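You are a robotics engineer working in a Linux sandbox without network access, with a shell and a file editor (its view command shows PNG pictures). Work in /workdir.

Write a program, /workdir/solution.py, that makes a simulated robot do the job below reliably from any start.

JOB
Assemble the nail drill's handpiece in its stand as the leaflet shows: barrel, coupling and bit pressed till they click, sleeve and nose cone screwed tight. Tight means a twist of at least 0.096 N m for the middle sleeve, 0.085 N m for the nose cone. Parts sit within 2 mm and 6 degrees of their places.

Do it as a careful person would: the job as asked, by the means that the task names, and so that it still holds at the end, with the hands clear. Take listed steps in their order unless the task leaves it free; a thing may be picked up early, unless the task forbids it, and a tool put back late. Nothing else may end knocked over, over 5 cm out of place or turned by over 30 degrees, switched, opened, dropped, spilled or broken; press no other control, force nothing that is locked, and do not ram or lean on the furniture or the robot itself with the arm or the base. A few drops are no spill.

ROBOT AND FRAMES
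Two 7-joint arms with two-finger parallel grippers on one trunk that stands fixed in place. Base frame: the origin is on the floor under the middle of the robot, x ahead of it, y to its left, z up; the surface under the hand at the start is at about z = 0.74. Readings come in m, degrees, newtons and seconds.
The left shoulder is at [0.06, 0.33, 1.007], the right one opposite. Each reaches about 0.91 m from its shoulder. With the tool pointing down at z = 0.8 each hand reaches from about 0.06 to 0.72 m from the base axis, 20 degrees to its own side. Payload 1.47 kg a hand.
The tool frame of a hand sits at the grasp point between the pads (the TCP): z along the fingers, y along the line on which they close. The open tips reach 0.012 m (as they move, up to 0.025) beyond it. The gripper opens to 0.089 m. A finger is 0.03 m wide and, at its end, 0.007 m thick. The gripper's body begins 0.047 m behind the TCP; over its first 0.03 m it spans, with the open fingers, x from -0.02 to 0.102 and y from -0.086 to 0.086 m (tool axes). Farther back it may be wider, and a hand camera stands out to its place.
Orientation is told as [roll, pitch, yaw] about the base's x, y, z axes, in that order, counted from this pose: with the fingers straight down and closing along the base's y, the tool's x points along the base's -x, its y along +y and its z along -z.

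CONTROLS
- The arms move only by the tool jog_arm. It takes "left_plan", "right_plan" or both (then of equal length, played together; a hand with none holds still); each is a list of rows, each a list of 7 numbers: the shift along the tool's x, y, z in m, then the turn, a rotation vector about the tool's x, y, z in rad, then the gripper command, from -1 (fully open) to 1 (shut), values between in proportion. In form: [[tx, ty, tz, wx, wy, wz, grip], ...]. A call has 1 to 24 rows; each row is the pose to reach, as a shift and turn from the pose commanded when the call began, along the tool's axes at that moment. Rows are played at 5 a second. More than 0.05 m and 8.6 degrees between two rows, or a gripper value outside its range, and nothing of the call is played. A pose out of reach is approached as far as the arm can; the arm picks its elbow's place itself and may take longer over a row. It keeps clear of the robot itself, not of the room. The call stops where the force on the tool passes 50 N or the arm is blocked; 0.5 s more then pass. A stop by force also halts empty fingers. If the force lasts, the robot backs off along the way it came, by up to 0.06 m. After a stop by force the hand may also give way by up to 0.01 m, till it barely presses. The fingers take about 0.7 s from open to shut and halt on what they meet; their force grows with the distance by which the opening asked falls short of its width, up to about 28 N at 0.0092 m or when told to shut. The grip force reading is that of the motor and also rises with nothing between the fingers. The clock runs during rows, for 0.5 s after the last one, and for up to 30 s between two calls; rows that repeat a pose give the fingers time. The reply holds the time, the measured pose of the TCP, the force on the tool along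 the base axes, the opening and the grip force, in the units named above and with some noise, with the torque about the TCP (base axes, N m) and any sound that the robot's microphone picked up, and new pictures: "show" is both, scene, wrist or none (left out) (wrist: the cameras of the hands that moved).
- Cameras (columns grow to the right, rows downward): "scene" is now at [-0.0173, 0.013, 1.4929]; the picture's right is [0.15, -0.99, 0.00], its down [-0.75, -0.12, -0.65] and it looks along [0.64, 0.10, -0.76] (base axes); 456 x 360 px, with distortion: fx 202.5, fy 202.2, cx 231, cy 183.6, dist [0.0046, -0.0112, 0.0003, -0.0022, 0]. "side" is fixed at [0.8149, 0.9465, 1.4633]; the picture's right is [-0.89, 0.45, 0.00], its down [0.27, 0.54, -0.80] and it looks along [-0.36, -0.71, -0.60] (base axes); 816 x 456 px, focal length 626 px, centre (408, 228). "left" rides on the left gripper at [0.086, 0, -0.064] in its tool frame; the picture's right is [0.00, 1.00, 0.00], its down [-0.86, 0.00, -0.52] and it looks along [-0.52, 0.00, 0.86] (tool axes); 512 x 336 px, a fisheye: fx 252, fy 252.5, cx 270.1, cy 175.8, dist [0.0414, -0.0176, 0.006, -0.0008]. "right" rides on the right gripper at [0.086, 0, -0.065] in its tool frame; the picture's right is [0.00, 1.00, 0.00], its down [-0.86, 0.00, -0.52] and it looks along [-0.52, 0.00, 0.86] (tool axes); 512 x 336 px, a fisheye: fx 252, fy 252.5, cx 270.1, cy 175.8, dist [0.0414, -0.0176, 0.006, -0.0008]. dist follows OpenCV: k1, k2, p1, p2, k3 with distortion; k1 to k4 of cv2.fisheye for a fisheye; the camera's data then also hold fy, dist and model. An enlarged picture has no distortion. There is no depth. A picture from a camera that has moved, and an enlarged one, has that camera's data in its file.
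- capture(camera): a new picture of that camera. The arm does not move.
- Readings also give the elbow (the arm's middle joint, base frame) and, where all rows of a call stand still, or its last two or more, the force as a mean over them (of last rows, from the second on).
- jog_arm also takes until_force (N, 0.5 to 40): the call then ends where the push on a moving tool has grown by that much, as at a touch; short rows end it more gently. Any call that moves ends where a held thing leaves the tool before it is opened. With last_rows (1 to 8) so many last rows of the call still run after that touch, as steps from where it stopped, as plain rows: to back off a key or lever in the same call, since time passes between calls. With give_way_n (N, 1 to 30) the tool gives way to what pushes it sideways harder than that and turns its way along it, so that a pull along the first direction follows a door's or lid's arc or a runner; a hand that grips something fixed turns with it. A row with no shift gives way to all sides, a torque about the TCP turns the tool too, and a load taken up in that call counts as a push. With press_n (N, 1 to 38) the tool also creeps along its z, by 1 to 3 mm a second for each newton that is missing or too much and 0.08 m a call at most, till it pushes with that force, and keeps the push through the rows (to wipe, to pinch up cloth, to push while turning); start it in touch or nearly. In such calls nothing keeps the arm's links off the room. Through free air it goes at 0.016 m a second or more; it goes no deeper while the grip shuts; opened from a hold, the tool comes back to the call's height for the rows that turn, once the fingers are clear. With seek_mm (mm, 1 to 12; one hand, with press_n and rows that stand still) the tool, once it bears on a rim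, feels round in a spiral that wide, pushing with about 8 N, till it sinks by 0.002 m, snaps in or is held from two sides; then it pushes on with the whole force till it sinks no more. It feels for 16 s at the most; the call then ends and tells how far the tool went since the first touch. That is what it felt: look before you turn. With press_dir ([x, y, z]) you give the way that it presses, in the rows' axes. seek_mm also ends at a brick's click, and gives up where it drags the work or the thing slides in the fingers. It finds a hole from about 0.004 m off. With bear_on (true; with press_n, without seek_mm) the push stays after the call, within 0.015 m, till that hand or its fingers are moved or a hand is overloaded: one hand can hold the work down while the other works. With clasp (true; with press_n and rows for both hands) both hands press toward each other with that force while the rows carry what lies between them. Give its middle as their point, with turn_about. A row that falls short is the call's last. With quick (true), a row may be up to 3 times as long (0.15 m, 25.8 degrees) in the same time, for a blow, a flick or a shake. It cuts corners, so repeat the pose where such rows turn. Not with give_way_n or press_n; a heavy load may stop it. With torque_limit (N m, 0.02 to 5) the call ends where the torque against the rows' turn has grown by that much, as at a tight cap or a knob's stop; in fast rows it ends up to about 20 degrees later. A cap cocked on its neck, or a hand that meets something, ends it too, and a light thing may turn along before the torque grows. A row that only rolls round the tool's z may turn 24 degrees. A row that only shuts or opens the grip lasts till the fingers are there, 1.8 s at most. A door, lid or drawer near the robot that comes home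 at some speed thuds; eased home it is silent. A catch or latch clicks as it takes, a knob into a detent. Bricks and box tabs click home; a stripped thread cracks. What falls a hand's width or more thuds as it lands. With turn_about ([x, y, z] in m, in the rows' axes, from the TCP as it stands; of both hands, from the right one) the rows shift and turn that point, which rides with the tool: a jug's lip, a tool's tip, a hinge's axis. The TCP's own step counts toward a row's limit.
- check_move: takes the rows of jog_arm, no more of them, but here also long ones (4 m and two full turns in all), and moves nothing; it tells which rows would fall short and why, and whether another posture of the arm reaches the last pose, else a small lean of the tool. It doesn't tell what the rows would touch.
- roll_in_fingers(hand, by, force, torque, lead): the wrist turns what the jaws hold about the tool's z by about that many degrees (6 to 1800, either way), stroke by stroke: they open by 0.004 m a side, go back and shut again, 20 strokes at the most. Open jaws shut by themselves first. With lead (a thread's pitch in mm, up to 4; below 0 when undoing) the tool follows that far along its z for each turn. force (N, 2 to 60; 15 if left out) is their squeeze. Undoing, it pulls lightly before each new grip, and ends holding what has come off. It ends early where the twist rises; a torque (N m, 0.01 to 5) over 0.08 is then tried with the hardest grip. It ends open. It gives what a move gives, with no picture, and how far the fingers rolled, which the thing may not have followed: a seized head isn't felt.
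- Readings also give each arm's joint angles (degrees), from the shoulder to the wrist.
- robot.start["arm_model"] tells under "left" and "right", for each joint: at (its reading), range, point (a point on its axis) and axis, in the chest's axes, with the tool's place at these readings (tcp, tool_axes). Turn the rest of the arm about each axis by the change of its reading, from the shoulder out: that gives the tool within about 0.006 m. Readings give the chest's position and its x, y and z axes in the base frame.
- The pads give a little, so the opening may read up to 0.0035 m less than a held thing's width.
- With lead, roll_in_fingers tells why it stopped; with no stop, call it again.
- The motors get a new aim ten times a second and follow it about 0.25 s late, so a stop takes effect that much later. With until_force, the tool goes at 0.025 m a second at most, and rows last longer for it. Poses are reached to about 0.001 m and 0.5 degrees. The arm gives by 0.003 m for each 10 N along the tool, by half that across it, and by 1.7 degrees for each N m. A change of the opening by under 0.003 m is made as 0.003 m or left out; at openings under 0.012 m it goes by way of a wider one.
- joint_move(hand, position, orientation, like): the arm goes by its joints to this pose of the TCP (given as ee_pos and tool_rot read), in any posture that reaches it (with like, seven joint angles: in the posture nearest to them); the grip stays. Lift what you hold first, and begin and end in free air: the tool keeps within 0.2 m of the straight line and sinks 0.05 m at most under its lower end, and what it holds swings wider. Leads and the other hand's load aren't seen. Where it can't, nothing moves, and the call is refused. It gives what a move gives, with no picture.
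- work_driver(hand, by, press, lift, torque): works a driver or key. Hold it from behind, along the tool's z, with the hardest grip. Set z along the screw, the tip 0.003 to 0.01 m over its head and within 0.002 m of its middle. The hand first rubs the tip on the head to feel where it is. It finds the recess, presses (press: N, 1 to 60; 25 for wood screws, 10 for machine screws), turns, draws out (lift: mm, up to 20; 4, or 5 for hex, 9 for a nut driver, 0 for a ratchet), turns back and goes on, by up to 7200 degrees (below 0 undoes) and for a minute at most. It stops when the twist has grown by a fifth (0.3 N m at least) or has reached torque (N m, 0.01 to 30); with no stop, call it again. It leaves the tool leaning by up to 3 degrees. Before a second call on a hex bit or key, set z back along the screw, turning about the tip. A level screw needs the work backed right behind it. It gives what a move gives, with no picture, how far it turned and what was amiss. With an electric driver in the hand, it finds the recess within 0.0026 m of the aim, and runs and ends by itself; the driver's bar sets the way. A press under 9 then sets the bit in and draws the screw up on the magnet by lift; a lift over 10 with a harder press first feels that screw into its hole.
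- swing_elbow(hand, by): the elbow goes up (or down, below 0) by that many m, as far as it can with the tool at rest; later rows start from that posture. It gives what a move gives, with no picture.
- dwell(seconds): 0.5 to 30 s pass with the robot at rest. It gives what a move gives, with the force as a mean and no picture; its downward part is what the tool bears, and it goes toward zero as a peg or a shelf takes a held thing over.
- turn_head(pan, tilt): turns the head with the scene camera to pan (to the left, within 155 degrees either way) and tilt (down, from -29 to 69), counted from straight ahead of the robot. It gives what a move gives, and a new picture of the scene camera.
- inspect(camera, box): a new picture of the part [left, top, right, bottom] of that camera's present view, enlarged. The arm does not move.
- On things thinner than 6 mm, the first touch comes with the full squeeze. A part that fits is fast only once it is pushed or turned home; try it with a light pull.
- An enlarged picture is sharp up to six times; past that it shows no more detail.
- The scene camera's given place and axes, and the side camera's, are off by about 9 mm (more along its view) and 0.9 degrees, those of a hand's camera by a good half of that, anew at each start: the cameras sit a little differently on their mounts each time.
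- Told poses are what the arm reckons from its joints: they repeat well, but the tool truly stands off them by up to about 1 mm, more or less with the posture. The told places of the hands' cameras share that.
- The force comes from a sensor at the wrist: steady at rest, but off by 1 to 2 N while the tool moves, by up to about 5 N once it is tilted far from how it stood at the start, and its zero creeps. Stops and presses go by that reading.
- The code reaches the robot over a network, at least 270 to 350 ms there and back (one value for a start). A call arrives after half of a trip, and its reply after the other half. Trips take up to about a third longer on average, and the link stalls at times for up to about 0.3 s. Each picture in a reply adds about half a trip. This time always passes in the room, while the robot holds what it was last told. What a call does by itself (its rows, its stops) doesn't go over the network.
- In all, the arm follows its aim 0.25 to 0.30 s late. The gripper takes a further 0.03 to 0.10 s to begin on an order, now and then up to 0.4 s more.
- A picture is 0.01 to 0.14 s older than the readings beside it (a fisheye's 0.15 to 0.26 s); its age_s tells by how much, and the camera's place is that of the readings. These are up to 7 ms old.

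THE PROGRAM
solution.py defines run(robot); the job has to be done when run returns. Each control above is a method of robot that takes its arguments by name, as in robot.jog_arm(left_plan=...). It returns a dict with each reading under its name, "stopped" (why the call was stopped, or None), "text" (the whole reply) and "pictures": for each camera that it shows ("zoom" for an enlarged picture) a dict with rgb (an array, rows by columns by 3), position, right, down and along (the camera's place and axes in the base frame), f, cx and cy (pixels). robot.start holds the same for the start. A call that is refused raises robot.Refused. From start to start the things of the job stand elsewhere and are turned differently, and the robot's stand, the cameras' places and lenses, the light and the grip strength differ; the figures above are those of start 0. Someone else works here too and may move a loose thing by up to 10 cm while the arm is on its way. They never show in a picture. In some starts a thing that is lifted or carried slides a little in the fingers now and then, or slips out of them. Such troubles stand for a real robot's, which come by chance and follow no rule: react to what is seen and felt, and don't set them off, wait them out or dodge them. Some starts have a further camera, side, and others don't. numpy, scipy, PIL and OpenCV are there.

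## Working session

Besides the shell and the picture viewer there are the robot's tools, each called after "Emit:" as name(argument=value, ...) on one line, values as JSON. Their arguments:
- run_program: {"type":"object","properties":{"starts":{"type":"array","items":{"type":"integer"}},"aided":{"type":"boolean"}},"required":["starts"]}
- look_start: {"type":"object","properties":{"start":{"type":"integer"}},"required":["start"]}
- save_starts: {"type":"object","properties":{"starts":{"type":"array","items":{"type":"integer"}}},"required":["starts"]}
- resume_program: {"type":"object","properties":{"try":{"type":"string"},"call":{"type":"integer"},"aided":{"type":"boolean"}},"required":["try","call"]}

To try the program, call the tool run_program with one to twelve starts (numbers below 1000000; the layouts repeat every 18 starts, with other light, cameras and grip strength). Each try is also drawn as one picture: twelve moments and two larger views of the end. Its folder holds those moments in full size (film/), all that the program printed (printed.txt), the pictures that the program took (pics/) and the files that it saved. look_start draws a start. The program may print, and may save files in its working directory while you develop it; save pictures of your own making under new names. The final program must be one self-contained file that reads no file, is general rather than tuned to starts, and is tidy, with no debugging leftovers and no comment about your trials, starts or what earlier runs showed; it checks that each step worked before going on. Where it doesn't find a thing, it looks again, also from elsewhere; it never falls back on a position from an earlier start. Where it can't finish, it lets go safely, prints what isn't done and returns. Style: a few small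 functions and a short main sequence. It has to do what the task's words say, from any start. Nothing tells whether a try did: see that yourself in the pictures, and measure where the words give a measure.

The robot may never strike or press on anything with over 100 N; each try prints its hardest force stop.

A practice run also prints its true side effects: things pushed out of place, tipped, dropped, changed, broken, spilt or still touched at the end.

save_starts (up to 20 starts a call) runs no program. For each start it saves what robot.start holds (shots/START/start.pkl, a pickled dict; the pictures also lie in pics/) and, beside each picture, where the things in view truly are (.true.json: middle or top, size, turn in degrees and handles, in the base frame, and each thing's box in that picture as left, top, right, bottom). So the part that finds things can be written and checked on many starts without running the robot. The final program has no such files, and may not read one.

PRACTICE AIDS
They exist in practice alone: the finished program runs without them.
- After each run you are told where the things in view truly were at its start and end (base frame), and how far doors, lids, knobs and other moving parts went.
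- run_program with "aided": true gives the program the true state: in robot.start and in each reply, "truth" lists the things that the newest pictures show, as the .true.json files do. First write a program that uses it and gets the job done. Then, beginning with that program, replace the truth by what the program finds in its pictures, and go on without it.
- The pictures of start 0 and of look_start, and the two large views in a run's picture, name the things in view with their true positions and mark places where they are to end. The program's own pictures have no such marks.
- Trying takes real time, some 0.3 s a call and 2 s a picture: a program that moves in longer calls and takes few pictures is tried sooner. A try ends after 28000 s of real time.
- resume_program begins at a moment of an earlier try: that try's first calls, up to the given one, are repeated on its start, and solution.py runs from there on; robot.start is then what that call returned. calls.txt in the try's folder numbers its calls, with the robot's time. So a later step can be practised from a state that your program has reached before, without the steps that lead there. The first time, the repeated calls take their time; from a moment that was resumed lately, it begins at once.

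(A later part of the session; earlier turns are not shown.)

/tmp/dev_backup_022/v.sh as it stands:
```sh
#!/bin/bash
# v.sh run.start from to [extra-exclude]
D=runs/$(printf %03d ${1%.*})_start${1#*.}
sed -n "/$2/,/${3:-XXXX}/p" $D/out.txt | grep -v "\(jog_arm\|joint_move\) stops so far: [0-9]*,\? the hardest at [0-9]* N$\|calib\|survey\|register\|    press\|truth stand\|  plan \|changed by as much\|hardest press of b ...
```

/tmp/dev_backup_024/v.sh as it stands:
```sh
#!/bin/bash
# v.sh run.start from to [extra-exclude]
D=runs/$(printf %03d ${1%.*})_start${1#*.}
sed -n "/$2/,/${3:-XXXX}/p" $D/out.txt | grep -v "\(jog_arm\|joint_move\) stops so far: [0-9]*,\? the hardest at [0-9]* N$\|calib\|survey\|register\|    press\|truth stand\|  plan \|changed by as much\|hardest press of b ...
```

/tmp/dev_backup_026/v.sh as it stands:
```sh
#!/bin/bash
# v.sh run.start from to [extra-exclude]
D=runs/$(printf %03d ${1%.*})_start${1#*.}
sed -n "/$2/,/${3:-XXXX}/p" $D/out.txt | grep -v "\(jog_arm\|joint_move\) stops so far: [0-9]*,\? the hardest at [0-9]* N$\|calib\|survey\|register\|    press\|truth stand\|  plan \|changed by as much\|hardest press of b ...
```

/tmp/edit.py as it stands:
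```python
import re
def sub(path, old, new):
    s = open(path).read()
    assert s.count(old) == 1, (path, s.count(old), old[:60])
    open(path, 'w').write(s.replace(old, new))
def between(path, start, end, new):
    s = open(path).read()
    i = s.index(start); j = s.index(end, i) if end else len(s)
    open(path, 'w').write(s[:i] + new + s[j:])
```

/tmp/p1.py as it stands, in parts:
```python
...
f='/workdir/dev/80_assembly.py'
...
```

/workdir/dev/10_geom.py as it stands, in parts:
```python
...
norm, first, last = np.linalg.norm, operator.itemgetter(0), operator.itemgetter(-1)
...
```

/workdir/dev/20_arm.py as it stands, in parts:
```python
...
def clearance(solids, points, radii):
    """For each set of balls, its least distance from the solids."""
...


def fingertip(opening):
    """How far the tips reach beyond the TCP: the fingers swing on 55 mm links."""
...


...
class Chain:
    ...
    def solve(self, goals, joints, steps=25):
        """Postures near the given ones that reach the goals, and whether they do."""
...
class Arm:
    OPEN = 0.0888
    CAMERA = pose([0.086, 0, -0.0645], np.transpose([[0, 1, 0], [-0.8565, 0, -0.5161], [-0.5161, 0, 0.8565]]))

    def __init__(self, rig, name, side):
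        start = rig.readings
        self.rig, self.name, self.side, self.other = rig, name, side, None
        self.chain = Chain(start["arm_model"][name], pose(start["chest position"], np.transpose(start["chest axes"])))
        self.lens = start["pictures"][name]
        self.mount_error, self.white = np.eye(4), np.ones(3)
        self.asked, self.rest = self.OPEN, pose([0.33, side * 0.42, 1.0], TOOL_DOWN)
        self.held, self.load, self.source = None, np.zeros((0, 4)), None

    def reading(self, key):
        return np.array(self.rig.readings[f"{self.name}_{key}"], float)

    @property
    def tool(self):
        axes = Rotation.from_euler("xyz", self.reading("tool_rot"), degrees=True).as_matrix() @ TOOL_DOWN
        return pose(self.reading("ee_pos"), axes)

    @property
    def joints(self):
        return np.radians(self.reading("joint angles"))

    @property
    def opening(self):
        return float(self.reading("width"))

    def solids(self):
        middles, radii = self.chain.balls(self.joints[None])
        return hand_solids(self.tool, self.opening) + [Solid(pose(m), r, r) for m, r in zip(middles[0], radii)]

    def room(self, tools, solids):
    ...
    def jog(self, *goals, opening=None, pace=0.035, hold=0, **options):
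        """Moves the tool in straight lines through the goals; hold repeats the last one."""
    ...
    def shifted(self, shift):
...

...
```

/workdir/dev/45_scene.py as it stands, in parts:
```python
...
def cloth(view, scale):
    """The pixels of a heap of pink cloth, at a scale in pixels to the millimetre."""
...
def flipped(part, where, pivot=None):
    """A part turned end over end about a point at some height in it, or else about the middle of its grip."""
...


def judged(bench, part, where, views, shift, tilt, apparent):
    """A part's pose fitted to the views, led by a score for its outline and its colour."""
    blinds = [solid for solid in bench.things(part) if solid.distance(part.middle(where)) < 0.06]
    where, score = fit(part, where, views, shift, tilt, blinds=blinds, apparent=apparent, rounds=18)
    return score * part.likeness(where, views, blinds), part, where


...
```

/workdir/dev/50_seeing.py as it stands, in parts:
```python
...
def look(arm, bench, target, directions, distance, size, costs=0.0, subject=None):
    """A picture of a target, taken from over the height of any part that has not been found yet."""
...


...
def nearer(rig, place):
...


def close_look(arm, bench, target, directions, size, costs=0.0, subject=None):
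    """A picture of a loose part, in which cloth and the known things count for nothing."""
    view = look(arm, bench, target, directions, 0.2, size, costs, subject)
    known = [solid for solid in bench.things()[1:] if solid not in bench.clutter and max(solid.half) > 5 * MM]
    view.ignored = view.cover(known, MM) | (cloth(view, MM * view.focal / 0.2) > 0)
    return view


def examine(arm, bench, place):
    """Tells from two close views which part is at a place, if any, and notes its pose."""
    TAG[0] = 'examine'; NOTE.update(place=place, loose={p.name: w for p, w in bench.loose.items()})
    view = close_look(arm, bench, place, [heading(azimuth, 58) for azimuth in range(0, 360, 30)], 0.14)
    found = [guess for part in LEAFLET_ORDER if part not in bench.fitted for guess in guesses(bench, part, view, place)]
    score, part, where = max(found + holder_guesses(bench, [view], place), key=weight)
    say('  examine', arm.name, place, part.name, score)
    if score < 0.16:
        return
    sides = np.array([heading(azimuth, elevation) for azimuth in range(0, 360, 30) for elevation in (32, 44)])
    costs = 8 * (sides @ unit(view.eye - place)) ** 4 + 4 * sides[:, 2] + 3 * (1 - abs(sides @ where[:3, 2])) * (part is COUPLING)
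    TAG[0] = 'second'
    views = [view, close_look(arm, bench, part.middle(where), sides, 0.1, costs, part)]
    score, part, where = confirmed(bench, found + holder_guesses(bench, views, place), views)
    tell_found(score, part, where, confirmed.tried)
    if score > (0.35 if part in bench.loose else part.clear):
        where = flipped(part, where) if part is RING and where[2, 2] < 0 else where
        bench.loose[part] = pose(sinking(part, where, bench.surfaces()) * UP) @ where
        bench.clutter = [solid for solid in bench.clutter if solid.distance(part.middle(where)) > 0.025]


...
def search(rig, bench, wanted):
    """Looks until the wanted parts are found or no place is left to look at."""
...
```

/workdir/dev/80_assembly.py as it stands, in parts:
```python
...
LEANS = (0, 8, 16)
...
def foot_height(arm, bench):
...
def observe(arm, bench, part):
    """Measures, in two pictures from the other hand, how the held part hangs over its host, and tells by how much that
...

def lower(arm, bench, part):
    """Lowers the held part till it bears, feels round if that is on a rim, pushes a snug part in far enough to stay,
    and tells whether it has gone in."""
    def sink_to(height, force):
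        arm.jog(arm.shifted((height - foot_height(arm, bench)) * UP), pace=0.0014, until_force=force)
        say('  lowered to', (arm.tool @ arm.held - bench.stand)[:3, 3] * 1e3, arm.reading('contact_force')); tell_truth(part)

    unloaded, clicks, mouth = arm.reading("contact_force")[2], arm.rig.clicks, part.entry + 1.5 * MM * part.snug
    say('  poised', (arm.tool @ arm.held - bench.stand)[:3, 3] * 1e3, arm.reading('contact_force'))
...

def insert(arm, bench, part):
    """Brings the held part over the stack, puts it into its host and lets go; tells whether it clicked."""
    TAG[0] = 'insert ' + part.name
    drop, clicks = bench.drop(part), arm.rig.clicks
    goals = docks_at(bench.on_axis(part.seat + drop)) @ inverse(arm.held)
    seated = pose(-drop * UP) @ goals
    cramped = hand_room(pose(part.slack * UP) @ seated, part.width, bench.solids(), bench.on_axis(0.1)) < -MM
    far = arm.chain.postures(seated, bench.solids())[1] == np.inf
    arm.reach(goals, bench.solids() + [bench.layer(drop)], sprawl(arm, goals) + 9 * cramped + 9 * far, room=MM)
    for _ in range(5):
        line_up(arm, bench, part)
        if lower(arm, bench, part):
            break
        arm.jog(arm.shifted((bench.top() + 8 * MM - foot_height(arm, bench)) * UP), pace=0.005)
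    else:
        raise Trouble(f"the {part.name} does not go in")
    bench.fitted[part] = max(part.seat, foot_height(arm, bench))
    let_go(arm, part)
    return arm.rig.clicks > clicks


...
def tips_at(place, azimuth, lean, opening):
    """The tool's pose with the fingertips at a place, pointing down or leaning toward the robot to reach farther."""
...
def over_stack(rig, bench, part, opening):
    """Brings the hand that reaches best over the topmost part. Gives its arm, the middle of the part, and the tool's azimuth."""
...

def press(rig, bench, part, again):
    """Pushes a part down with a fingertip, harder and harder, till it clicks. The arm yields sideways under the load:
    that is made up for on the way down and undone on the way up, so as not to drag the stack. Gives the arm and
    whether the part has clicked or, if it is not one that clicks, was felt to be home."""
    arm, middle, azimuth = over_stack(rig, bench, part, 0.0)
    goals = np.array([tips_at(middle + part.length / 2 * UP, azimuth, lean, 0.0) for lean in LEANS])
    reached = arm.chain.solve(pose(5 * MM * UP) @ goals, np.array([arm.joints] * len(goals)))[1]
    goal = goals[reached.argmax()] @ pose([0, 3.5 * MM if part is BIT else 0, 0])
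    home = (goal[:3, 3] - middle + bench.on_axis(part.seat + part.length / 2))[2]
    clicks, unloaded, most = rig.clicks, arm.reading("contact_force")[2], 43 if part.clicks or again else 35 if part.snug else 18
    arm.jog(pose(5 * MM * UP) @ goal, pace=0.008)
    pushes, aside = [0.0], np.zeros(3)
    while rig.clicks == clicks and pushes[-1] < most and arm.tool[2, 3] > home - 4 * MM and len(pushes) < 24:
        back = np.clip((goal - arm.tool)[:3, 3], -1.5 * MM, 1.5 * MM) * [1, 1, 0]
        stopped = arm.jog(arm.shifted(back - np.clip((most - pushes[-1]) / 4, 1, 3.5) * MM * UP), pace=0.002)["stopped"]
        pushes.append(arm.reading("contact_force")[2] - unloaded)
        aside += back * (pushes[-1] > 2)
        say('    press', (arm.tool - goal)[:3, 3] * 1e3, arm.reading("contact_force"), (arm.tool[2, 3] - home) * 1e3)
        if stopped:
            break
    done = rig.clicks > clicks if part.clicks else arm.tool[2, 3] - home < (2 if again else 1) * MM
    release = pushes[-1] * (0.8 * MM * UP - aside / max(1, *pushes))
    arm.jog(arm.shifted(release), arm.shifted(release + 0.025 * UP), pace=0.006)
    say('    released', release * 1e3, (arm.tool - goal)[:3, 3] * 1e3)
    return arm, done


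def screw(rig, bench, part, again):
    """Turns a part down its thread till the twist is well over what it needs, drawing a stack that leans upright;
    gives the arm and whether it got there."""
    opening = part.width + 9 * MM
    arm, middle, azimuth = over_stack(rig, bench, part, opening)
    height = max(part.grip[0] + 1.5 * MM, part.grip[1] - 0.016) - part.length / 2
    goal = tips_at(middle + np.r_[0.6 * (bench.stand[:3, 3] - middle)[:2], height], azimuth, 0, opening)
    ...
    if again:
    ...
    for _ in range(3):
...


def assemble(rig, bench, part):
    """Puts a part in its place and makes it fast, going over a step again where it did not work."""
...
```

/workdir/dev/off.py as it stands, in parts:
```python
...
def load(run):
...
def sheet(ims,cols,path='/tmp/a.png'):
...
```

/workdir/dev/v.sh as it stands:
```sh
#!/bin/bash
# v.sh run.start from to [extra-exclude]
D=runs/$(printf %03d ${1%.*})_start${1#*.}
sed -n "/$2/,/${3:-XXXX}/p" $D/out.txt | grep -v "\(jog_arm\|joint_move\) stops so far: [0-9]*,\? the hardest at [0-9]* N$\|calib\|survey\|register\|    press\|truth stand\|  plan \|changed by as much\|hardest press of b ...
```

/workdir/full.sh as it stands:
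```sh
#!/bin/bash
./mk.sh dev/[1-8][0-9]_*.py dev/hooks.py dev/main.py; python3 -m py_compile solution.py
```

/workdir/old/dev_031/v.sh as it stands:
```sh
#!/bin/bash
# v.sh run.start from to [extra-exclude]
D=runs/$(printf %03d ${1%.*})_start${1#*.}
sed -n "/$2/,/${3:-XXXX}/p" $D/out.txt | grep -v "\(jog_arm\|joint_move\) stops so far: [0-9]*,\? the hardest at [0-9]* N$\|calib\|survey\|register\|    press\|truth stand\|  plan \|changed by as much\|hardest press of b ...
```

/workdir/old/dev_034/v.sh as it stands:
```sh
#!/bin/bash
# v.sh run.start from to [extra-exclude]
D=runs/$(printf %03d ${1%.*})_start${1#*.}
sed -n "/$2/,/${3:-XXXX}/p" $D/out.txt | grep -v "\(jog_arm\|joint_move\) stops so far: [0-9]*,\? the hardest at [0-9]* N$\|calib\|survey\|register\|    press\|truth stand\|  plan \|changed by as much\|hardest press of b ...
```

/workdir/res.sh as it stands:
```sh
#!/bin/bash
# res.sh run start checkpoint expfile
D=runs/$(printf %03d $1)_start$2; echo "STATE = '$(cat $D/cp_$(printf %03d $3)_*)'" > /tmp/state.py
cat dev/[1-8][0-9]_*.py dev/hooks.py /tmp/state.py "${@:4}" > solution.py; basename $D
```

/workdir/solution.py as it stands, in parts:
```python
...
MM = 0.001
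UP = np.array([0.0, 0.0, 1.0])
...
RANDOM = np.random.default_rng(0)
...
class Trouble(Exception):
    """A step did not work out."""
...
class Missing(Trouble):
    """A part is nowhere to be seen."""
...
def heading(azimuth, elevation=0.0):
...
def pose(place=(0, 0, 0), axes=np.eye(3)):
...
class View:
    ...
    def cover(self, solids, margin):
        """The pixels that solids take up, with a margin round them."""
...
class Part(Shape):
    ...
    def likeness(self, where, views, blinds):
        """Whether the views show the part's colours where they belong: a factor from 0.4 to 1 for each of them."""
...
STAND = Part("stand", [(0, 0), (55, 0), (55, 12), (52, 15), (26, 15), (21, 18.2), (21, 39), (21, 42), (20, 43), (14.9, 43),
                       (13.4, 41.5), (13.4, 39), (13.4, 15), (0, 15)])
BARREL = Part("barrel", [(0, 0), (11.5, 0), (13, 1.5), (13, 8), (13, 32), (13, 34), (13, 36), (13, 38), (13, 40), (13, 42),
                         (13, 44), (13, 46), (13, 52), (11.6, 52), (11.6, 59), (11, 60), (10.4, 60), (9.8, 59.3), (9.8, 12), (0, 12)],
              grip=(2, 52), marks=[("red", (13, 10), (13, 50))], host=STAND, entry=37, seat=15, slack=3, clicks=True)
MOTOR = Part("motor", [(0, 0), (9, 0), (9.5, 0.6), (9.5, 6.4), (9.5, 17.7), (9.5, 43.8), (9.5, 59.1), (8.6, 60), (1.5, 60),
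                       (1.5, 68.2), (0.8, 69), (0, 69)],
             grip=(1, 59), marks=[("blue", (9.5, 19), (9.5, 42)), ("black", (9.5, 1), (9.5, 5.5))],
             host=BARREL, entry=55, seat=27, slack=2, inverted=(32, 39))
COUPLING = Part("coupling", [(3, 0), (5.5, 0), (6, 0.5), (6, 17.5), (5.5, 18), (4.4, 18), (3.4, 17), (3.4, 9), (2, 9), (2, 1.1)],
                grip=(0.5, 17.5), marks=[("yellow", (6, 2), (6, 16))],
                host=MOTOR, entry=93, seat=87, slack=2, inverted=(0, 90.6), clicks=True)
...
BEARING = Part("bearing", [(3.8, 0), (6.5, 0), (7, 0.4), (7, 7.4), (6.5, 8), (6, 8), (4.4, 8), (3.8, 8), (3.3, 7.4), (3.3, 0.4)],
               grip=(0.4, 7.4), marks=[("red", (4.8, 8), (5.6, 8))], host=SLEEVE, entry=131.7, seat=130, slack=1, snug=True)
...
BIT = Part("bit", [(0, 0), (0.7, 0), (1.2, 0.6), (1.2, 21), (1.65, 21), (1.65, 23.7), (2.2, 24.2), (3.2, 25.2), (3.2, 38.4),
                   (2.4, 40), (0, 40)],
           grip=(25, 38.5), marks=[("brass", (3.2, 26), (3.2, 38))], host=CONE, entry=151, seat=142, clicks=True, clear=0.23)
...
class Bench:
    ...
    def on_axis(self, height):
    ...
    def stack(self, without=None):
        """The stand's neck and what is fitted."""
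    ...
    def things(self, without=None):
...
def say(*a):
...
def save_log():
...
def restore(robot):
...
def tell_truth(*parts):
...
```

Emit:
resume_program(try="034_start109", call=209, aided=true)

```text
start 109: the program ran to its end; ended at 748 s after 92 calls; force stops 0; side effects: none; picture: runs/038_start109/film.png
truly, at the start (base frame, m): handpiece stand middle [0.663, -0.072, 0.772], turned 0.0 degrees; drill motor middle [0.687, 0.243, 0.774], turned 158.0 degrees; ball bearing middle [0.652, -0.154, 0.76], turned -90.0 degrees; chuck spindle middle [0.652, -0.219, 0.777], turned -90.0 degrees; lock ring middle [0.52, -0.078, 0.758], turned -144.0 degrees; handpiece barrel middle [0.638, 0.285, 0.753], turned 66.0 degrees; shaft coupling middle [0.73, 0.013, 0.746], turned 35.0 degrees; middle sleeve middle [0.609, 0.056, 0.763], turned -47.0 degrees; nose cone middle [0.435, -0.159, 0.751], turned -82.0 degrees; carbide barrel bit middle [0.566, -0.253, 0.769], turned -90.0 degrees; handpiece lesson board middle [0.603, -0.053, 0.755], turned -90.0 degrees
truly, at the end (base frame, m): handpiece stand middle [0.663, -0.072, 0.772], turned 0.0 degrees; drill motor middle [0.663, -0.072, 0.813], turned 150.0 degrees; ball bearing middle [0.652, -0.154, 0.76], turned -90.0 degrees; chuck spindle middle [0.652, -0.219, 0.777], turned -90.0 degrees; lock ring middle [0.52, -0.078, 0.758], turned -144.0 degrees; handpiece barrel middle [0.663, -0.072, 0.797], turned 128.0 degrees; shaft coupling middle [0.663, -0.072, 0.848], turned 71.0 degrees; middle sleeve middle [0.609, 0.056, 0.763], turned -47.0 degrees; nose cone middle [0.435, -0.159, 0.751], turned -82.0 degrees; carbide barrel bit middle [0.566, -0.253, 0.769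], turned -90.0 degrees; handpiece lesson board middle [0.603, -0.053, 0.755], turned -90.0 degrees; pink t-shirt middle [0.699, -0.467, 0.784], its own corners (two of the hem, then the upper outer ends) [[0.605, -0.475, 0.743], [0.709, -0.449, 0.742], [0.618, -0.596, 0.752], [0.63, -0.408, 0.741]], the middle of its top edge [0.809, -0.499, 0.745], 12% lying open; leaflet middle [0.859, 0.05, 0.873], turned -95.0 degrees
```

```bash
cd /workdir && W=150 dev/v.sh 38.109 "direct" | head -40
```

```text
grasp right 0.021 [[-0.016 1.0 0.0] [0.0 -0.022 0.021]] direct
last look 0.653 [0.952 -1.374 -0.921] 0.358
at grasp [-0.039 0.191 -0.623] [0.8 0.1 0.8] None
closed 0.012 28.1 [0.7 0.3 0.7]
lifted 0.012 [0.7 0.1 0.6]
foot [0.011 -0.004 0.029] 0.347
foot [0.020 0.055 0.480] 0.336
held [-0.844 1.571 0.386] tilt 1.900 score [0.37 0.37 0.37 0.37] off [-0.84 1.129]
poised [-0.501 -0.140 98.3] [0.5 -1.2 2.2]
lowered to [0.662 0.778 92.5] [0.9 -0.8 2.6]
truth coupling [0.664 -0.072 0.854] yaw 71.0 tilt 1 [0.845 0.863]
lowered to [1.496 2.254 90.7] [-2.5 -2.3 17.3]
truth coupling [0.665 -0.071 0.852] yaw 71.0 tilt 0 [0.843 0.861]
held [0.208 -0.743 0.438] tilt 0.958 score [0.44 0.44 0.44 0.44] off [0.180 -0.028]
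checked 91.3
truth coupling [0.663 -0.073 0.852] yaw 71.0 tilt 1 [0.843 0.862]
measured [0.006 -0.834 91.2] tilt 0.853 0.620
truth coupling [0.663 -0.073 0.852] yaw 71.0 tilt 1 [0.843 0.862]
over right [-0.104 -2.365 0.082] 1.312 0.453 -36.1 [120.0 0.0]
off centre [0.308 -0.241] 0.328
#296 jog_arm heard: snap
released [2.128 2.716 12.7] [-0.167 0.093 17.9]
measured [-0.434 1.241 86.3] tilt 1.067 0.544
truth coupling [0.663 -0.072 0.848] yaw 71.0 tilt 1 [0.839 0.857]
RESULT True
truth barrel [0.663 -0.072 0.797] yaw 128.0 tilt 0 [0.767 0.827]
truth motor [0.663 -0.072 0.813] yaw 150.0 tilt 0 [0.779 0.848]
truth coupling [0.663 -0.072 0.848] yaw 71.0 tilt 1 [0.839 0.857]
```

```bash
cd /workdir; grep -n -A1 "examine.*\[0.6[89][0-9]*, 0.0[4-7]\|examine.*\[0.70[0-9]*, 0.0[4-8]" runs/036_start92/out.txt | grep "examine" | cut -c1-150; grep -n "found" runs/036_start92/out.txt | grep "\[0.6[6-9][0-9]*, 0.0[2-9]\|\[0.7[01][0-9]*, 0.0[2-9]" | cut -c1-170; cat > /tmp/q.py <<'EOF'
exec(open('/workdir/dev/off.py').read())
L=load('36.92'); ims=[]
for e in L:
    if e['tag'] in('examine','second') and norm(e['note']['place'][:2]-[0.692,0.059])<0.03:
        print(e['n'],e['tag'],e['note']['place'],list(e['note']['loose']))
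        ims.append(cv2.resize(e['shot']['rgb'],(400,400)))
sheet(ims[:8],4)
EOF
rm -f /tmp/a.png; python3 /tmp/q.py
```

```text
50:1017   examine left [0.6916, 0.0545, 0.7573] spindle 0.419
60:1148   examine left [0.6877, 0.0689, 0.7573] spindle 0.4002
71:1279   examine left [0.6956, 0.0406, 0.7573] coupling 0.4348
110:1709   examine left [0.6952, 0.0601, 0.7573] middle sleeve 0.5074
116:1787   examine left [0.6917, 0.0541, 0.7573] spindle 0.389
171:2374   examine left [0.6942, 0.0609, 0.7573] middle sleeve 0.5136
182:2524   examine left [0.6868, 0.0672, 0.7573] coupling 0.4657
51:1030     #318 found spindle 0.25 alt 0.29 flip 0.20 err 208.1 tilt 101/0 [0.694, 0.036, 0.762] [-0.07, 0.98, -0.2]
61:1163     #358 found spindle 0.22 alt 0.27 flip 0.16 err 209.7 tilt 105/0 [0.695, 0.038, 0.766] [-0.09, 0.96, -0.27]
72:1294     #400 found coupling 0.25 alt 0.17 flip 0.25 err 1.5 tilt 1/0 [0.692, 0.06, 0.757] [0.02, 0.02, 1.0]
111:1722     #537 found middle sleeve 0.33 alt 0.35 flip 0.20 err 1.2 tilt 89/90 [0.71, 0.076, 0.752] [0.14, -0.99, 0.0]
117:1800     #557 found spindle 0.28 alt 0.28 flip 0.23 err 209.1 tilt 101/0 [0.694, 0.037, 0.763] [-0.07, 0.98, -0.2]
172:2387     #746 found middle sleeve 0.35 alt 0.36 flip 0.22 err 1.5 tilt 89/90 [0.71, 0.077, 0.752] [0.14, -0.99, 0.01]
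183:2537     #786 found spindle 0.29 alt 0.23 flip 0.22 err 205.1 tilt 90/0 [0.691, 0.033, 0.754] [-0.01, 1.0, -0.01]
314 examine [0.6916 0.0545 0.7573] ['lock ring', 'middle sleeve', 'nose cone', 'bearing', 'spindle', 'bit']
318 second [0.6916 0.0545 0.7573] ['lock ring', 'middle sleeve', 'nose cone', 'bearing', 'spindle', 'bit']
354 examine [0.6877 0.0689 0.7573] ['lock ring', 'middle sleeve', 'nose cone', 'bearing', 'spindle', 'bit']
358 second [0.6877 0.0689 0.7573] ['lock ring', 'middle sleeve', 'nose cone', 'bearing', 'spindle', 'bit']
396 examine [0.6956 0.0406 0.7573] ['lock ring', 'middle sleeve', 'nose cone', 'bearing', 'spindle', 'bit']
400 second [0.6956 0.0406 0.7573] ['lock ring', 'middle sleeve', 'nose cone', 'bearing', 'spindle', 'bit']
533 examine [0.6952 0.0601 0.7573] ['nose cone']
537 second [0.6952 0.0601 0.7573] ['nose cone']
553 examine [0.6917 0.0541 0.7573] ['nose cone', 'middle sleeve']
557 second [0.6917 0.0541 0.7573] ['nose cone', 'middle sleeve']
742 examine [0.6942 0.0609 0.7573] []
746 second [0.6942 0.0609 0.7573] []
782 examine [0.6868 0.0672 0.7573] ['middle sleeve', 'nose cone']
786 second [0.6868 0.0672 0.7573] ['middle sleeve', 'nose cone']
```

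View /tmp/a.png

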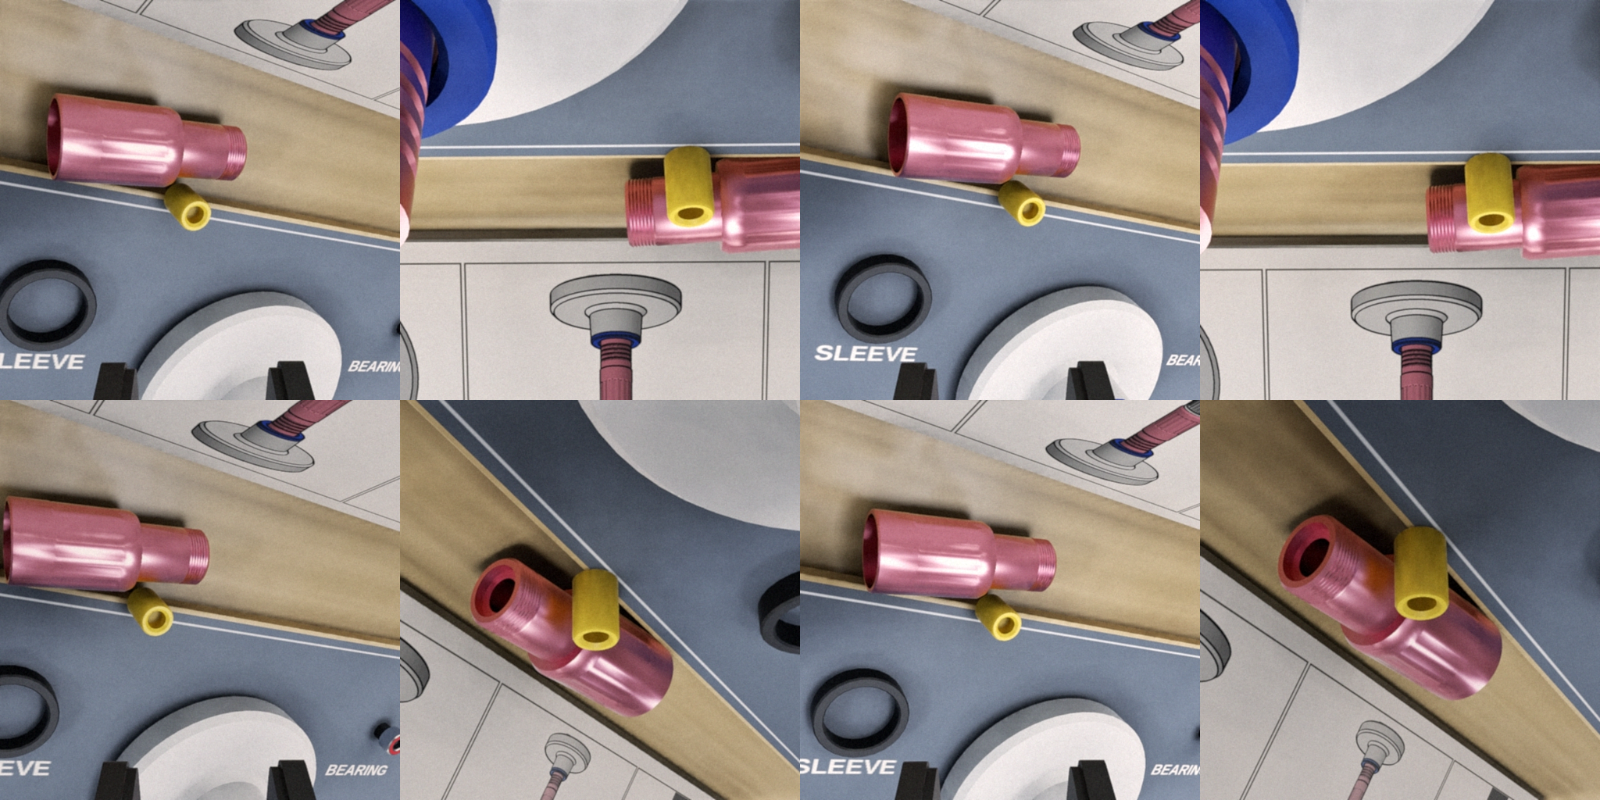

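```bash
cd /workdir && cat > /tmp/fs.py <<'EOF'
import re,glob,numpy as np
R={}
for d in sorted(glob.glob('runs/0[23][0-9]_start*')):
    if int(d[5:8])<29: continue
    for l in open(d+'/out.txt'):
        m=re.search(r'found (.*?) (\d\.\d+) alt (\S+) flip (\S+) err (\S+)',l)
        if m: R.setdefault(m[1],[]).append((float(m[2]),float(m[5]),d[5:]))
for k,v in R.items():
    t=sorted(x[0] for x in v if x[1]<6); f=sorted(x[0] for x in v if x[1]>=6)
    print('%-14s'%k,'true',len(t),t[:9],'med',np.median(t),' false',len(f),f[-8:])
EOF
python3 /tmp/fs.py; sed -n 1,200p /tmp/regr.py | head -50
```

```text
nose cone      true 71 [0.19, 0.26, 0.26, 0.27, 0.27, 0.28, 0.28, 0.28, 0.29] med 0.35  false 77 [0.17, 0.18, 0.19, 0.19, 0.2, 0.2, 0.2, 0.23]
lock ring      true 51 [0.31, 0.34, 0.34, 0.34, 0.36, 0.37, 0.37, 0.38, 0.39] med 0.45  false 1 [0.12]
middle sleeve  true 56 [0.27, 0.28, 0.29, 0.31, 0.33, 0.34, 0.34, 0.35, 0.35] med 0.44  false 4 [0.0, 0.1, 0.18, 0.21]
coupling       true 77 [0.25, 0.31, 0.33, 0.34, 0.34, 0.38, 0.39, 0.39, 0.4] med 0.48  false 4 [0.0, 0.14, 0.18, 0.25]
spindle        true 49 [0.27, 0.31, 0.32, 0.32, 0.33, 0.34, 0.35, 0.36, 0.36] med 0.41  false 81 [0.22, 0.22, 0.22, 0.23, 0.25, 0.28, 0.29, 0.35]
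barrel         true 54 [0.24, 0.29, 0.31, 0.33, 0.34, 0.34, 0.34, 0.35, 0.36] med 0.41  false 0 []
motor          true 52 [0.34, 0.37, 0.38, 0.4, 0.4, 0.41, 0.41, 0.41, 0.44] med 0.505  false 3 [0.0, 0.21, 0.27]
bearing        true 50 [0.3, 0.32, 0.35, 0.36, 0.37, 0.37, 0.38, 0.38, 0.38] med 0.42  false 4 [0.09, 0.11, 0.13, 0.13]
bit            true 50 [0.34, 0.36, 0.36, 0.36, 0.38, 0.4, 0.4, 0.4, 0.4] med 0.45  false 22 [0.14, 0.15, 0.15, 0.17, 0.18, 0.19, 0.22, 0.3]
exec(open('/tmp/ev.py').read())
def say(*a): print(*a,flush=True)
half=int(sys.argv[1]); kinds=sys.argv[2].split(',')
C2=[(i,c) for i,c in enumerate(C) if any(k in (c['true'][0] if c['true'] else 'none') for k in kinds) and not (c['run']=='29.70' and c['n']>360)][half::2]
for i,c in C2:
    bench,views=setup(c); place=c['place']

    found=[g for p in LEAFLET_ORDER if p not in bench.fitted for g in guesses(bench,p,views[0],place)]
    s,p,w=max(found+holder_guesses(bench,views[:1],place),key=weight); print(i,c['run'],c['n'],'|',c['true'] and c['true'][0],'known'*bool(c['true'] and LONG[c['true'][0]] in bench.loose),'| first',p.name,round(s,2),end=' ')
    if len(views)>1: tell_found(*confirmed(bench,found+holder_guesses(bench,views,place),views),confirmed.tried)
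    else: print(flush=True)
```

```bash
cd /workdir && cat > /tmp/p3.py <<'EOF'
exec(open('/tmp/edit.py').read())
f='/workdir/dev/20_arm.py'
sub(f,'''    OPEN = 0.0888
''','''    OPEN = 0.0888
    GIVE = 0.8 * MM * UP  # about how far the arm yields to each newton with which it pushes down
''')
sub(f,'''        self.held, self.load, self.source = None, np.zeros((0, 4)), None
''','''        self.held, self.load, self.source, self.unloaded = None, np.zeros((0, 4)), None, 0.0
''')
sub(f,'''    def solids(self):
        middles, radii = self.chain''','''    @property
    def push(self):
        """How much harder the tool pushes down than when it was last tared."""
        return self.reading("contact_force")[2] - self.unloaded

    def tare(self):
        self.unloaded += self.push

    def solids(self):
        middles, radii = self.chain''')
f='/workdir/dev/80_assembly.py'
between(f,'def lower(arm, bench, part):','def insert(arm','''def push_down(arm, target, most):
    """Pushes down toward a place, harder and harder up to a force, till something clicks. The arm yields sideways under
    the load: that is made up for, so as not to drag the stack. Gives the shift that takes one newton off again."""
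    clicks, hardest, aside = arm.rig.clicks, 1.0, np.zeros(3)
    for _ in range(23):
        back = np.clip(target - arm.tool[:3, 3], -1.5 * MM, 1.5 * MM) * [1, 1, 0]
        stopped = arm.jog(arm.shifted(back - np.clip((most - arm.push) / 4, 1, 3.5) * MM * UP), pace=0.002)["stopped"]
        hardest, aside = max(hardest, arm.push), aside + back * (arm.push > 2)
        say('    press', (arm.tool[:3, 3] - target) * 1e3, arm.reading("contact_force"))
        if stopped or arm.rig.clicks > clicks or arm.push > most or arm.tool[2, 3] < target[2]:
            break
    return arm.GIVE - aside / hardest


def lower(arm, bench, part):
    """Lowers the held part till it bears, feels round if that is on a rim, pushes a snug part in far enough to stay,
    and tells whether it has gone in."""
    def past_seat():
        return arm.shifted((part.seat - 2.5 * MM - foot_height(arm, bench)) * UP)

    clicks, mouth, give = arm.rig.clicks, part.entry + 1.5 * MM * part.snug, arm.GIVE
    say('  poised', (arm.tool @ arm.held - bench.stand)[:3, 3] * 1e3, arm.reading('contact_force'))
    arm.tare()
    arm.jog(past_seat(), pace=0.0014, until_force=6)
    say('  lowered to', (arm.tool @ arm.held - bench.stand)[:3, 3] * 1e3, arm.reading('contact_force')); tell_truth(part)
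    if foot_height(arm, bench) > part.entry:
        spiral = [arm.shifted(1.4 * MM * min(1, step / 4, (24 - step) / 8) * heading(45 * step)) for step in range(1, 25)]
        arm.jog(*spiral, press_n=max(1, 4 + arm.unloaded), press_dir=(-UP @ arm.tool[:3, :3]).tolist())
        say('  wiggled to', (arm.tool @ arm.held - bench.stand)[:3, 3] * 1e3, arm.reading('contact_force')); tell_truth(part)
    if arm.rig.clicks == clicks and part.inverted[0] < foot_height(arm, bench) < part.inverted[1]:
        arm.held, arm.source = flipped(part, arm.held), flipped(part, arm.source)
        raise Trouble(f"the {part.name} is upside down")
    for force in (20, 24, 28) if part is COUPLING else (13, 13, 16):
        if part.snug and arm.rig.clicks == clicks and foot_height(arm, bench) < mouth:
            give = push_down(arm, past_seat()[:3, 3], force)
            say('  lowered to', (arm.tool @ arm.held - bench.stand)[:3, 3] * 1e3, arm.reading('contact_force')); tell_truth(part)
        for _ in range(5):
            if arm.push > 1.5:
                arm.jog(arm.shifted(0.56 * arm.push * give))
                say('    eased', (arm.tool @ arm.held - bench.stand)[:3, 3] * 1e3, arm.reading('contact_force'))
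        if part is BEARING:  # the fingers hide it in its seat
            break
        if abs(foot_height(arm, bench) - part.entry) < 3 * MM:
            observe(arm, bench, part)
            say('  checked', foot_height(arm, bench) * 1e3); tell_truth(part)
        if not part.entry < foot_height(arm, bench) < mouth:
            break
    return foot_height(arm, bench) < mouth


''')
between(f,'def press(rig, bench, part, again):','def screw(rig','''def press(rig, bench, part, again):
    """Pushes a part home with a fingertip. Gives the arm and whether the part has clicked or, if it is not one that
    clicks, was felt to be home."""
    arm, middle, azimuth = over_stack(rig, bench, part, 0.0)
    goals = np.array([tips_at(middle + part.length / 2 * UP, azimuth, lean, 0.0) for lean in LEANS])
    reached = arm.chain.solve(pose(5 * MM * UP) @ goals, np.array([arm.joints] * len(goals)))[1]
    goal = goals[reached.argmax()] @ pose([0, 3.5 * MM if part is BIT else 0, 0])
    home, clicks = (goal[:3, 3] - middle + bench.on_axis(part.seat + part.length / 2))[2], rig.clicks
    arm.tare()
    arm.jog(pose(5 * MM * UP) @ goal, pace=0.008)
    give = push_down(arm, np.r_[goal[:2, 3], home - 4 * MM], 43 if part.clicks or again else 35 if part.snug else 18)
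    done = rig.clicks > clicks if part.clicks else arm.tool[2, 3] - home < (2 if again else 1) * MM
    say('    released', arm.push * give * 1e3, (arm.tool[2, 3] - home) * 1e3)
    arm.jog(arm.shifted(arm.push * give), arm.shifted(arm.push * give + 0.025 * UP), pace=0.006)
    return arm, done


''')
f='/workdir/dev/50_seeing.py'
between(f,'def close_look(','def examine(','''def close_look(arm, bench, target, directions, size, costs=0.0, subject=None):
    """A picture of a loose part. Cloth and the known things count for nothing in it, so they are best not behind it."""
    known = [solid for solid in bench.things()[1:] if solid not in bench.clutter and max(solid.half) > 5 * MM]
    behind = target - np.array(directions)[:, None] * np.linspace(0, 0.05, 15)[:, None]
    costs = costs + np.clip(3 - clearance(known, behind, 0) / 0.004, 0, 5) + RANDOM.random(len(directions))
    view = look(arm, bench, target, directions, 0.2, size, costs, subject)
    view.ignored = view.cover(known, MM) | (cloth(view, MM * view.focal / 0.2) > 0)
    return view


''')
sub(f,'''    if score > (0.35 if part in bench.loose else part.clear):''','''    if score > part.clear:''')
f='/workdir/dev/45_scene.py'
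sub(f,'''    """A part's pose fitted to the views, led by a score for its outline and its colour."""''',
'''    """A part's pose fitted to the views, led by a score for its outline and its colour. A part that has been found
    already needs more evidence."""''')
sub(f,'''    return score * part.likeness(where, views, blinds), part, where''',
'''    return score * part.likeness(where, views, blinds) * (part.clear / 0.35 if part in bench.loose else 1), part, where''')
EOF
python3 /tmp/p3.py; cat > /tmp/ec.py <<'EOF'
def find(rig, bench, part):
    if part not in bench.loose:
        examine(nearer(rig, bench.lost[part]), bench, bench.lost[part])
    if part not in bench.loose:
        raise Missing('gone')
def run(robot):
    rig, bench, _ = restore(robot)
    try:
        say('RESULT', assemble(rig, bench, COUPLING)); tell_truth(COUPLING, MOTOR, BARREL, STAND)
    except Exception:
        say(traceback.format_exc())
    save_log()
EOF
./res.sh 32 92 229 /tmp/ec.py; python3 -m py_compile solution.py
```

```text
032_start92
```

Emit:
resume_program(try="032_start92", call=229, aided=true)

```text
start 92: the program ran to its end; ended at 716 s after 81 calls; force stops 0; side effects: none; picture: runs/039_start92/film.png
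truly, at the start (base frame, m): handpiece stand middle [0.602, 0.0, 0.772], turned -90.0 degrees; drill motor middle [0.619, 0.225, 0.783], turned -112.0 degrees; ball bearing middle [0.642, -0.1, 0.76], turned -90.0 degrees; chuck spindle middle [0.642, -0.165, 0.777], turned -90.0 degrees; lock ring middle [0.508, -0.165, 0.758], turned 18.0 degrees; handpiece barrel middle [0.631, 0.323, 0.753], turned -16.0 degrees; shaft coupling middle [0.705, 0.022, 0.749], turned 15.0 degrees; middle sleeve middle [0.71, 0.077, 0.753], turned 11.0 degrees; nose cone middle [0.51, -0.017, 0.763], turned 140.0 degrees; carbide barrel bit middle [0.556, -0.2, 0.769], turned -90.0 degrees; handpiece lesson board middle [0.592, 0.0, 0.755], turned -90.0 degrees; pink t-shirt middle [0.699, -0.417, 0.784], its own corners (two of the hem, then the upper outer ends) [[0.605, -0.425, 0.743], [0.709, -0.399, 0.742], [0.618, -0.546, 0.752], [0.63, -0.358, 0.741]], the middle of its top edge [0.809, -0.449, 0.745], 12% lying open
truly, at the end (base frame, m): handpiece stand middle [0.602, 0.0, 0.772], turned -90.0 degrees; drill motor middle [0.602, 0.0, 0.813], turned 178.0 degrees; ball bearing middle [0.642, -0.1, 0.76], turned -90.0 degrees; chuck spindle middle [0.642, -0.165, 0.777], turned -90.0 degrees; lock ring middle [0.508, -0.165, 0.758], turned 18.0 degrees; handpiece barrel middle [0.602, 0.0, 0.797], turned 86.0 degrees; shaft coupling middle [0.602, 0.0, 0.847], turned -10.0 degrees; middle sleeve middle [0.709, 0.077, 0.753], turned 7.0 degrees; nose cone middle [0.51, -0.017, 0.763], turned 140.0 degrees; carbide barrel bit middle [0.556, -0.2, 0.769], turned -90.0 degrees; handpiece lesson board middle [0.592, 0.0, 0.755], turned -90.0 degrees; leaflet middle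 [0.84, 0.092, 0.873], turned -90.0 degrees; pink t-shirt middle [0.699, -0.417, 0.784], its own corners (two of the hem, then the upper outer ends) [[0.605, -0.425, 0.743], [0.709, -0.399, 0.742], [0.618, -0.546, 0.752], [0.63, -0.358, 0.741]], the middle of its top edge [0.809, -0.449, 0.745], 12% lying open
```

```bash
cd /workdir; sed -n '/poised/,$p' runs/039_start92/out.txt | grep -v "register\|foot \|#.*stops so far\|changed by\|^$" | sed -E 's/([0-9]\.[0-9]{3})[0-9]+/\1/g; s/, / /g; s/^ *[0-9]+ +//' | grep "^press\|^eased\|lowered\|truth coup\|checked\|measured\|heard\|RESULT\|TROUBLE\|wiggled\|poised" | cut -c1-110 | head -60
```

```text
poised [-0.112 -0.251 98.252] [0.1 -0.1 -0.3]
lowered to [0.975 0.142 94.364] [-0.1 -0.3 0.4]
truth coupling [0.603 -0.001 0.855] yaw -9.0 tilt 1 [0.846 0.864]
wiggled to [1.081 -0.051 94.257] [-0.2 0.5 4.1]
truth coupling [0.603 -0.001 0.855] yaw -9.0 tilt 1 [0.846 0.864]
press [0.3 0.2 9.457] [-1.0 -0.1 7.5]
press [0.6 0.7 8.857] [-1.3 -0.6 9.9]
press [0.7 0.8 8.657] [-1.8 -0.2 12.3]
press [0.6 0.6 8.457] [-1.3 0.6 13.9]
press [0.3 0.3 8.057] [0.0 0.8 14.5]
press [0.3 0.2 8.057] [-0.3 0.7 15.7]
press [0.1 0.0 7.757] [-0.7 1.4 16.7]
press [0.1 0.4 6.857] [-1.2 0.5 17.6]
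press [0.1 0.3 6.857] [-1.2 0.9 18.2]
press [0.2 0.3 6.757] [-1.7 0.6 19.5]
press [0.3 0.2 6.557] [-1.5 1.4 20.2]
lowered to [2.035 0.619 91.111] [-1.5 1.4 20.2]
truth coupling [0.603 0.0 0.852] yaw -10.0 tilt 1 [0.843 0.861]
eased [1.715 0.288 91.173] [-1.1 0.4 10.7]
eased [1.528 0.295 91.261] [-0.5 0.4 5.7]
eased [1.281 0.148 91.257] [0.4 1.0 3.1]
eased [1.24 0.308 91.346] [0.0 0.3 1.6]
eased [1.14 0.308 91.346] [0.1 0.4 0.6]
checked 91.685
truth coupling [0.603 0.0 0.853] yaw -10.0 tilt 1 [0.844 0.862]
measured [-0.353 -1.955 91.826] tilt 1.257 0.616
truth coupling [0.603 0.0 0.853] yaw -10.0 tilt 1 [0.844 0.862]
press [0.032 -0.501 11.058] [-0.2 0.0 -0.5]
press [0.132 0.598 8.358] [-0.3 0.1 0.8]
press [0.232 0.298 8.158] [-1.2 0.3 5.1]
press [0.532 0.798 7.958] [-1.4 -0.1 9.8]
press [0.732 0.798 7.858] [-2.7 -0.2 13.8]
press [0.632 0.598 7.758] [-2.7 0.0 17.2]
press [0.832 0.398 7.558] [-2.9 0.0 21.3]
press [0.732 0.398 7.158] [-2.5 -0.1 24.3]
press [0.832 0.198 6.758] [-2.5 0.2 27.5]
#305 jog_arm heard: snap
press [0.232 0.098 2.358] [-1.6 0.1 26.8]
measured [-0.164 0.752 86.387] tilt 1.413 0.569
truth coupling [0.602 0.0 0.847] yaw -10.0 tilt 0 [0.839 0.856]
RESULT True
truth coupling [0.602 0.0 0.847] yaw -10.0 tilt 0 [0.839 0.856]
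```

```bash
cd /workdir && python3 - <<'EOF'
exec(open('/tmp/edit.py').read())
sub('/workdir/dev/50_seeing.py','np.clip(3 - clearance(known, behind, 0) / 0.004, 0, 5)','np.clip(1.5 - clearance(known, behind, 0) / 0.008, 0, 2.5)')
EOF
./full.sh
```

```text
(no output)
```

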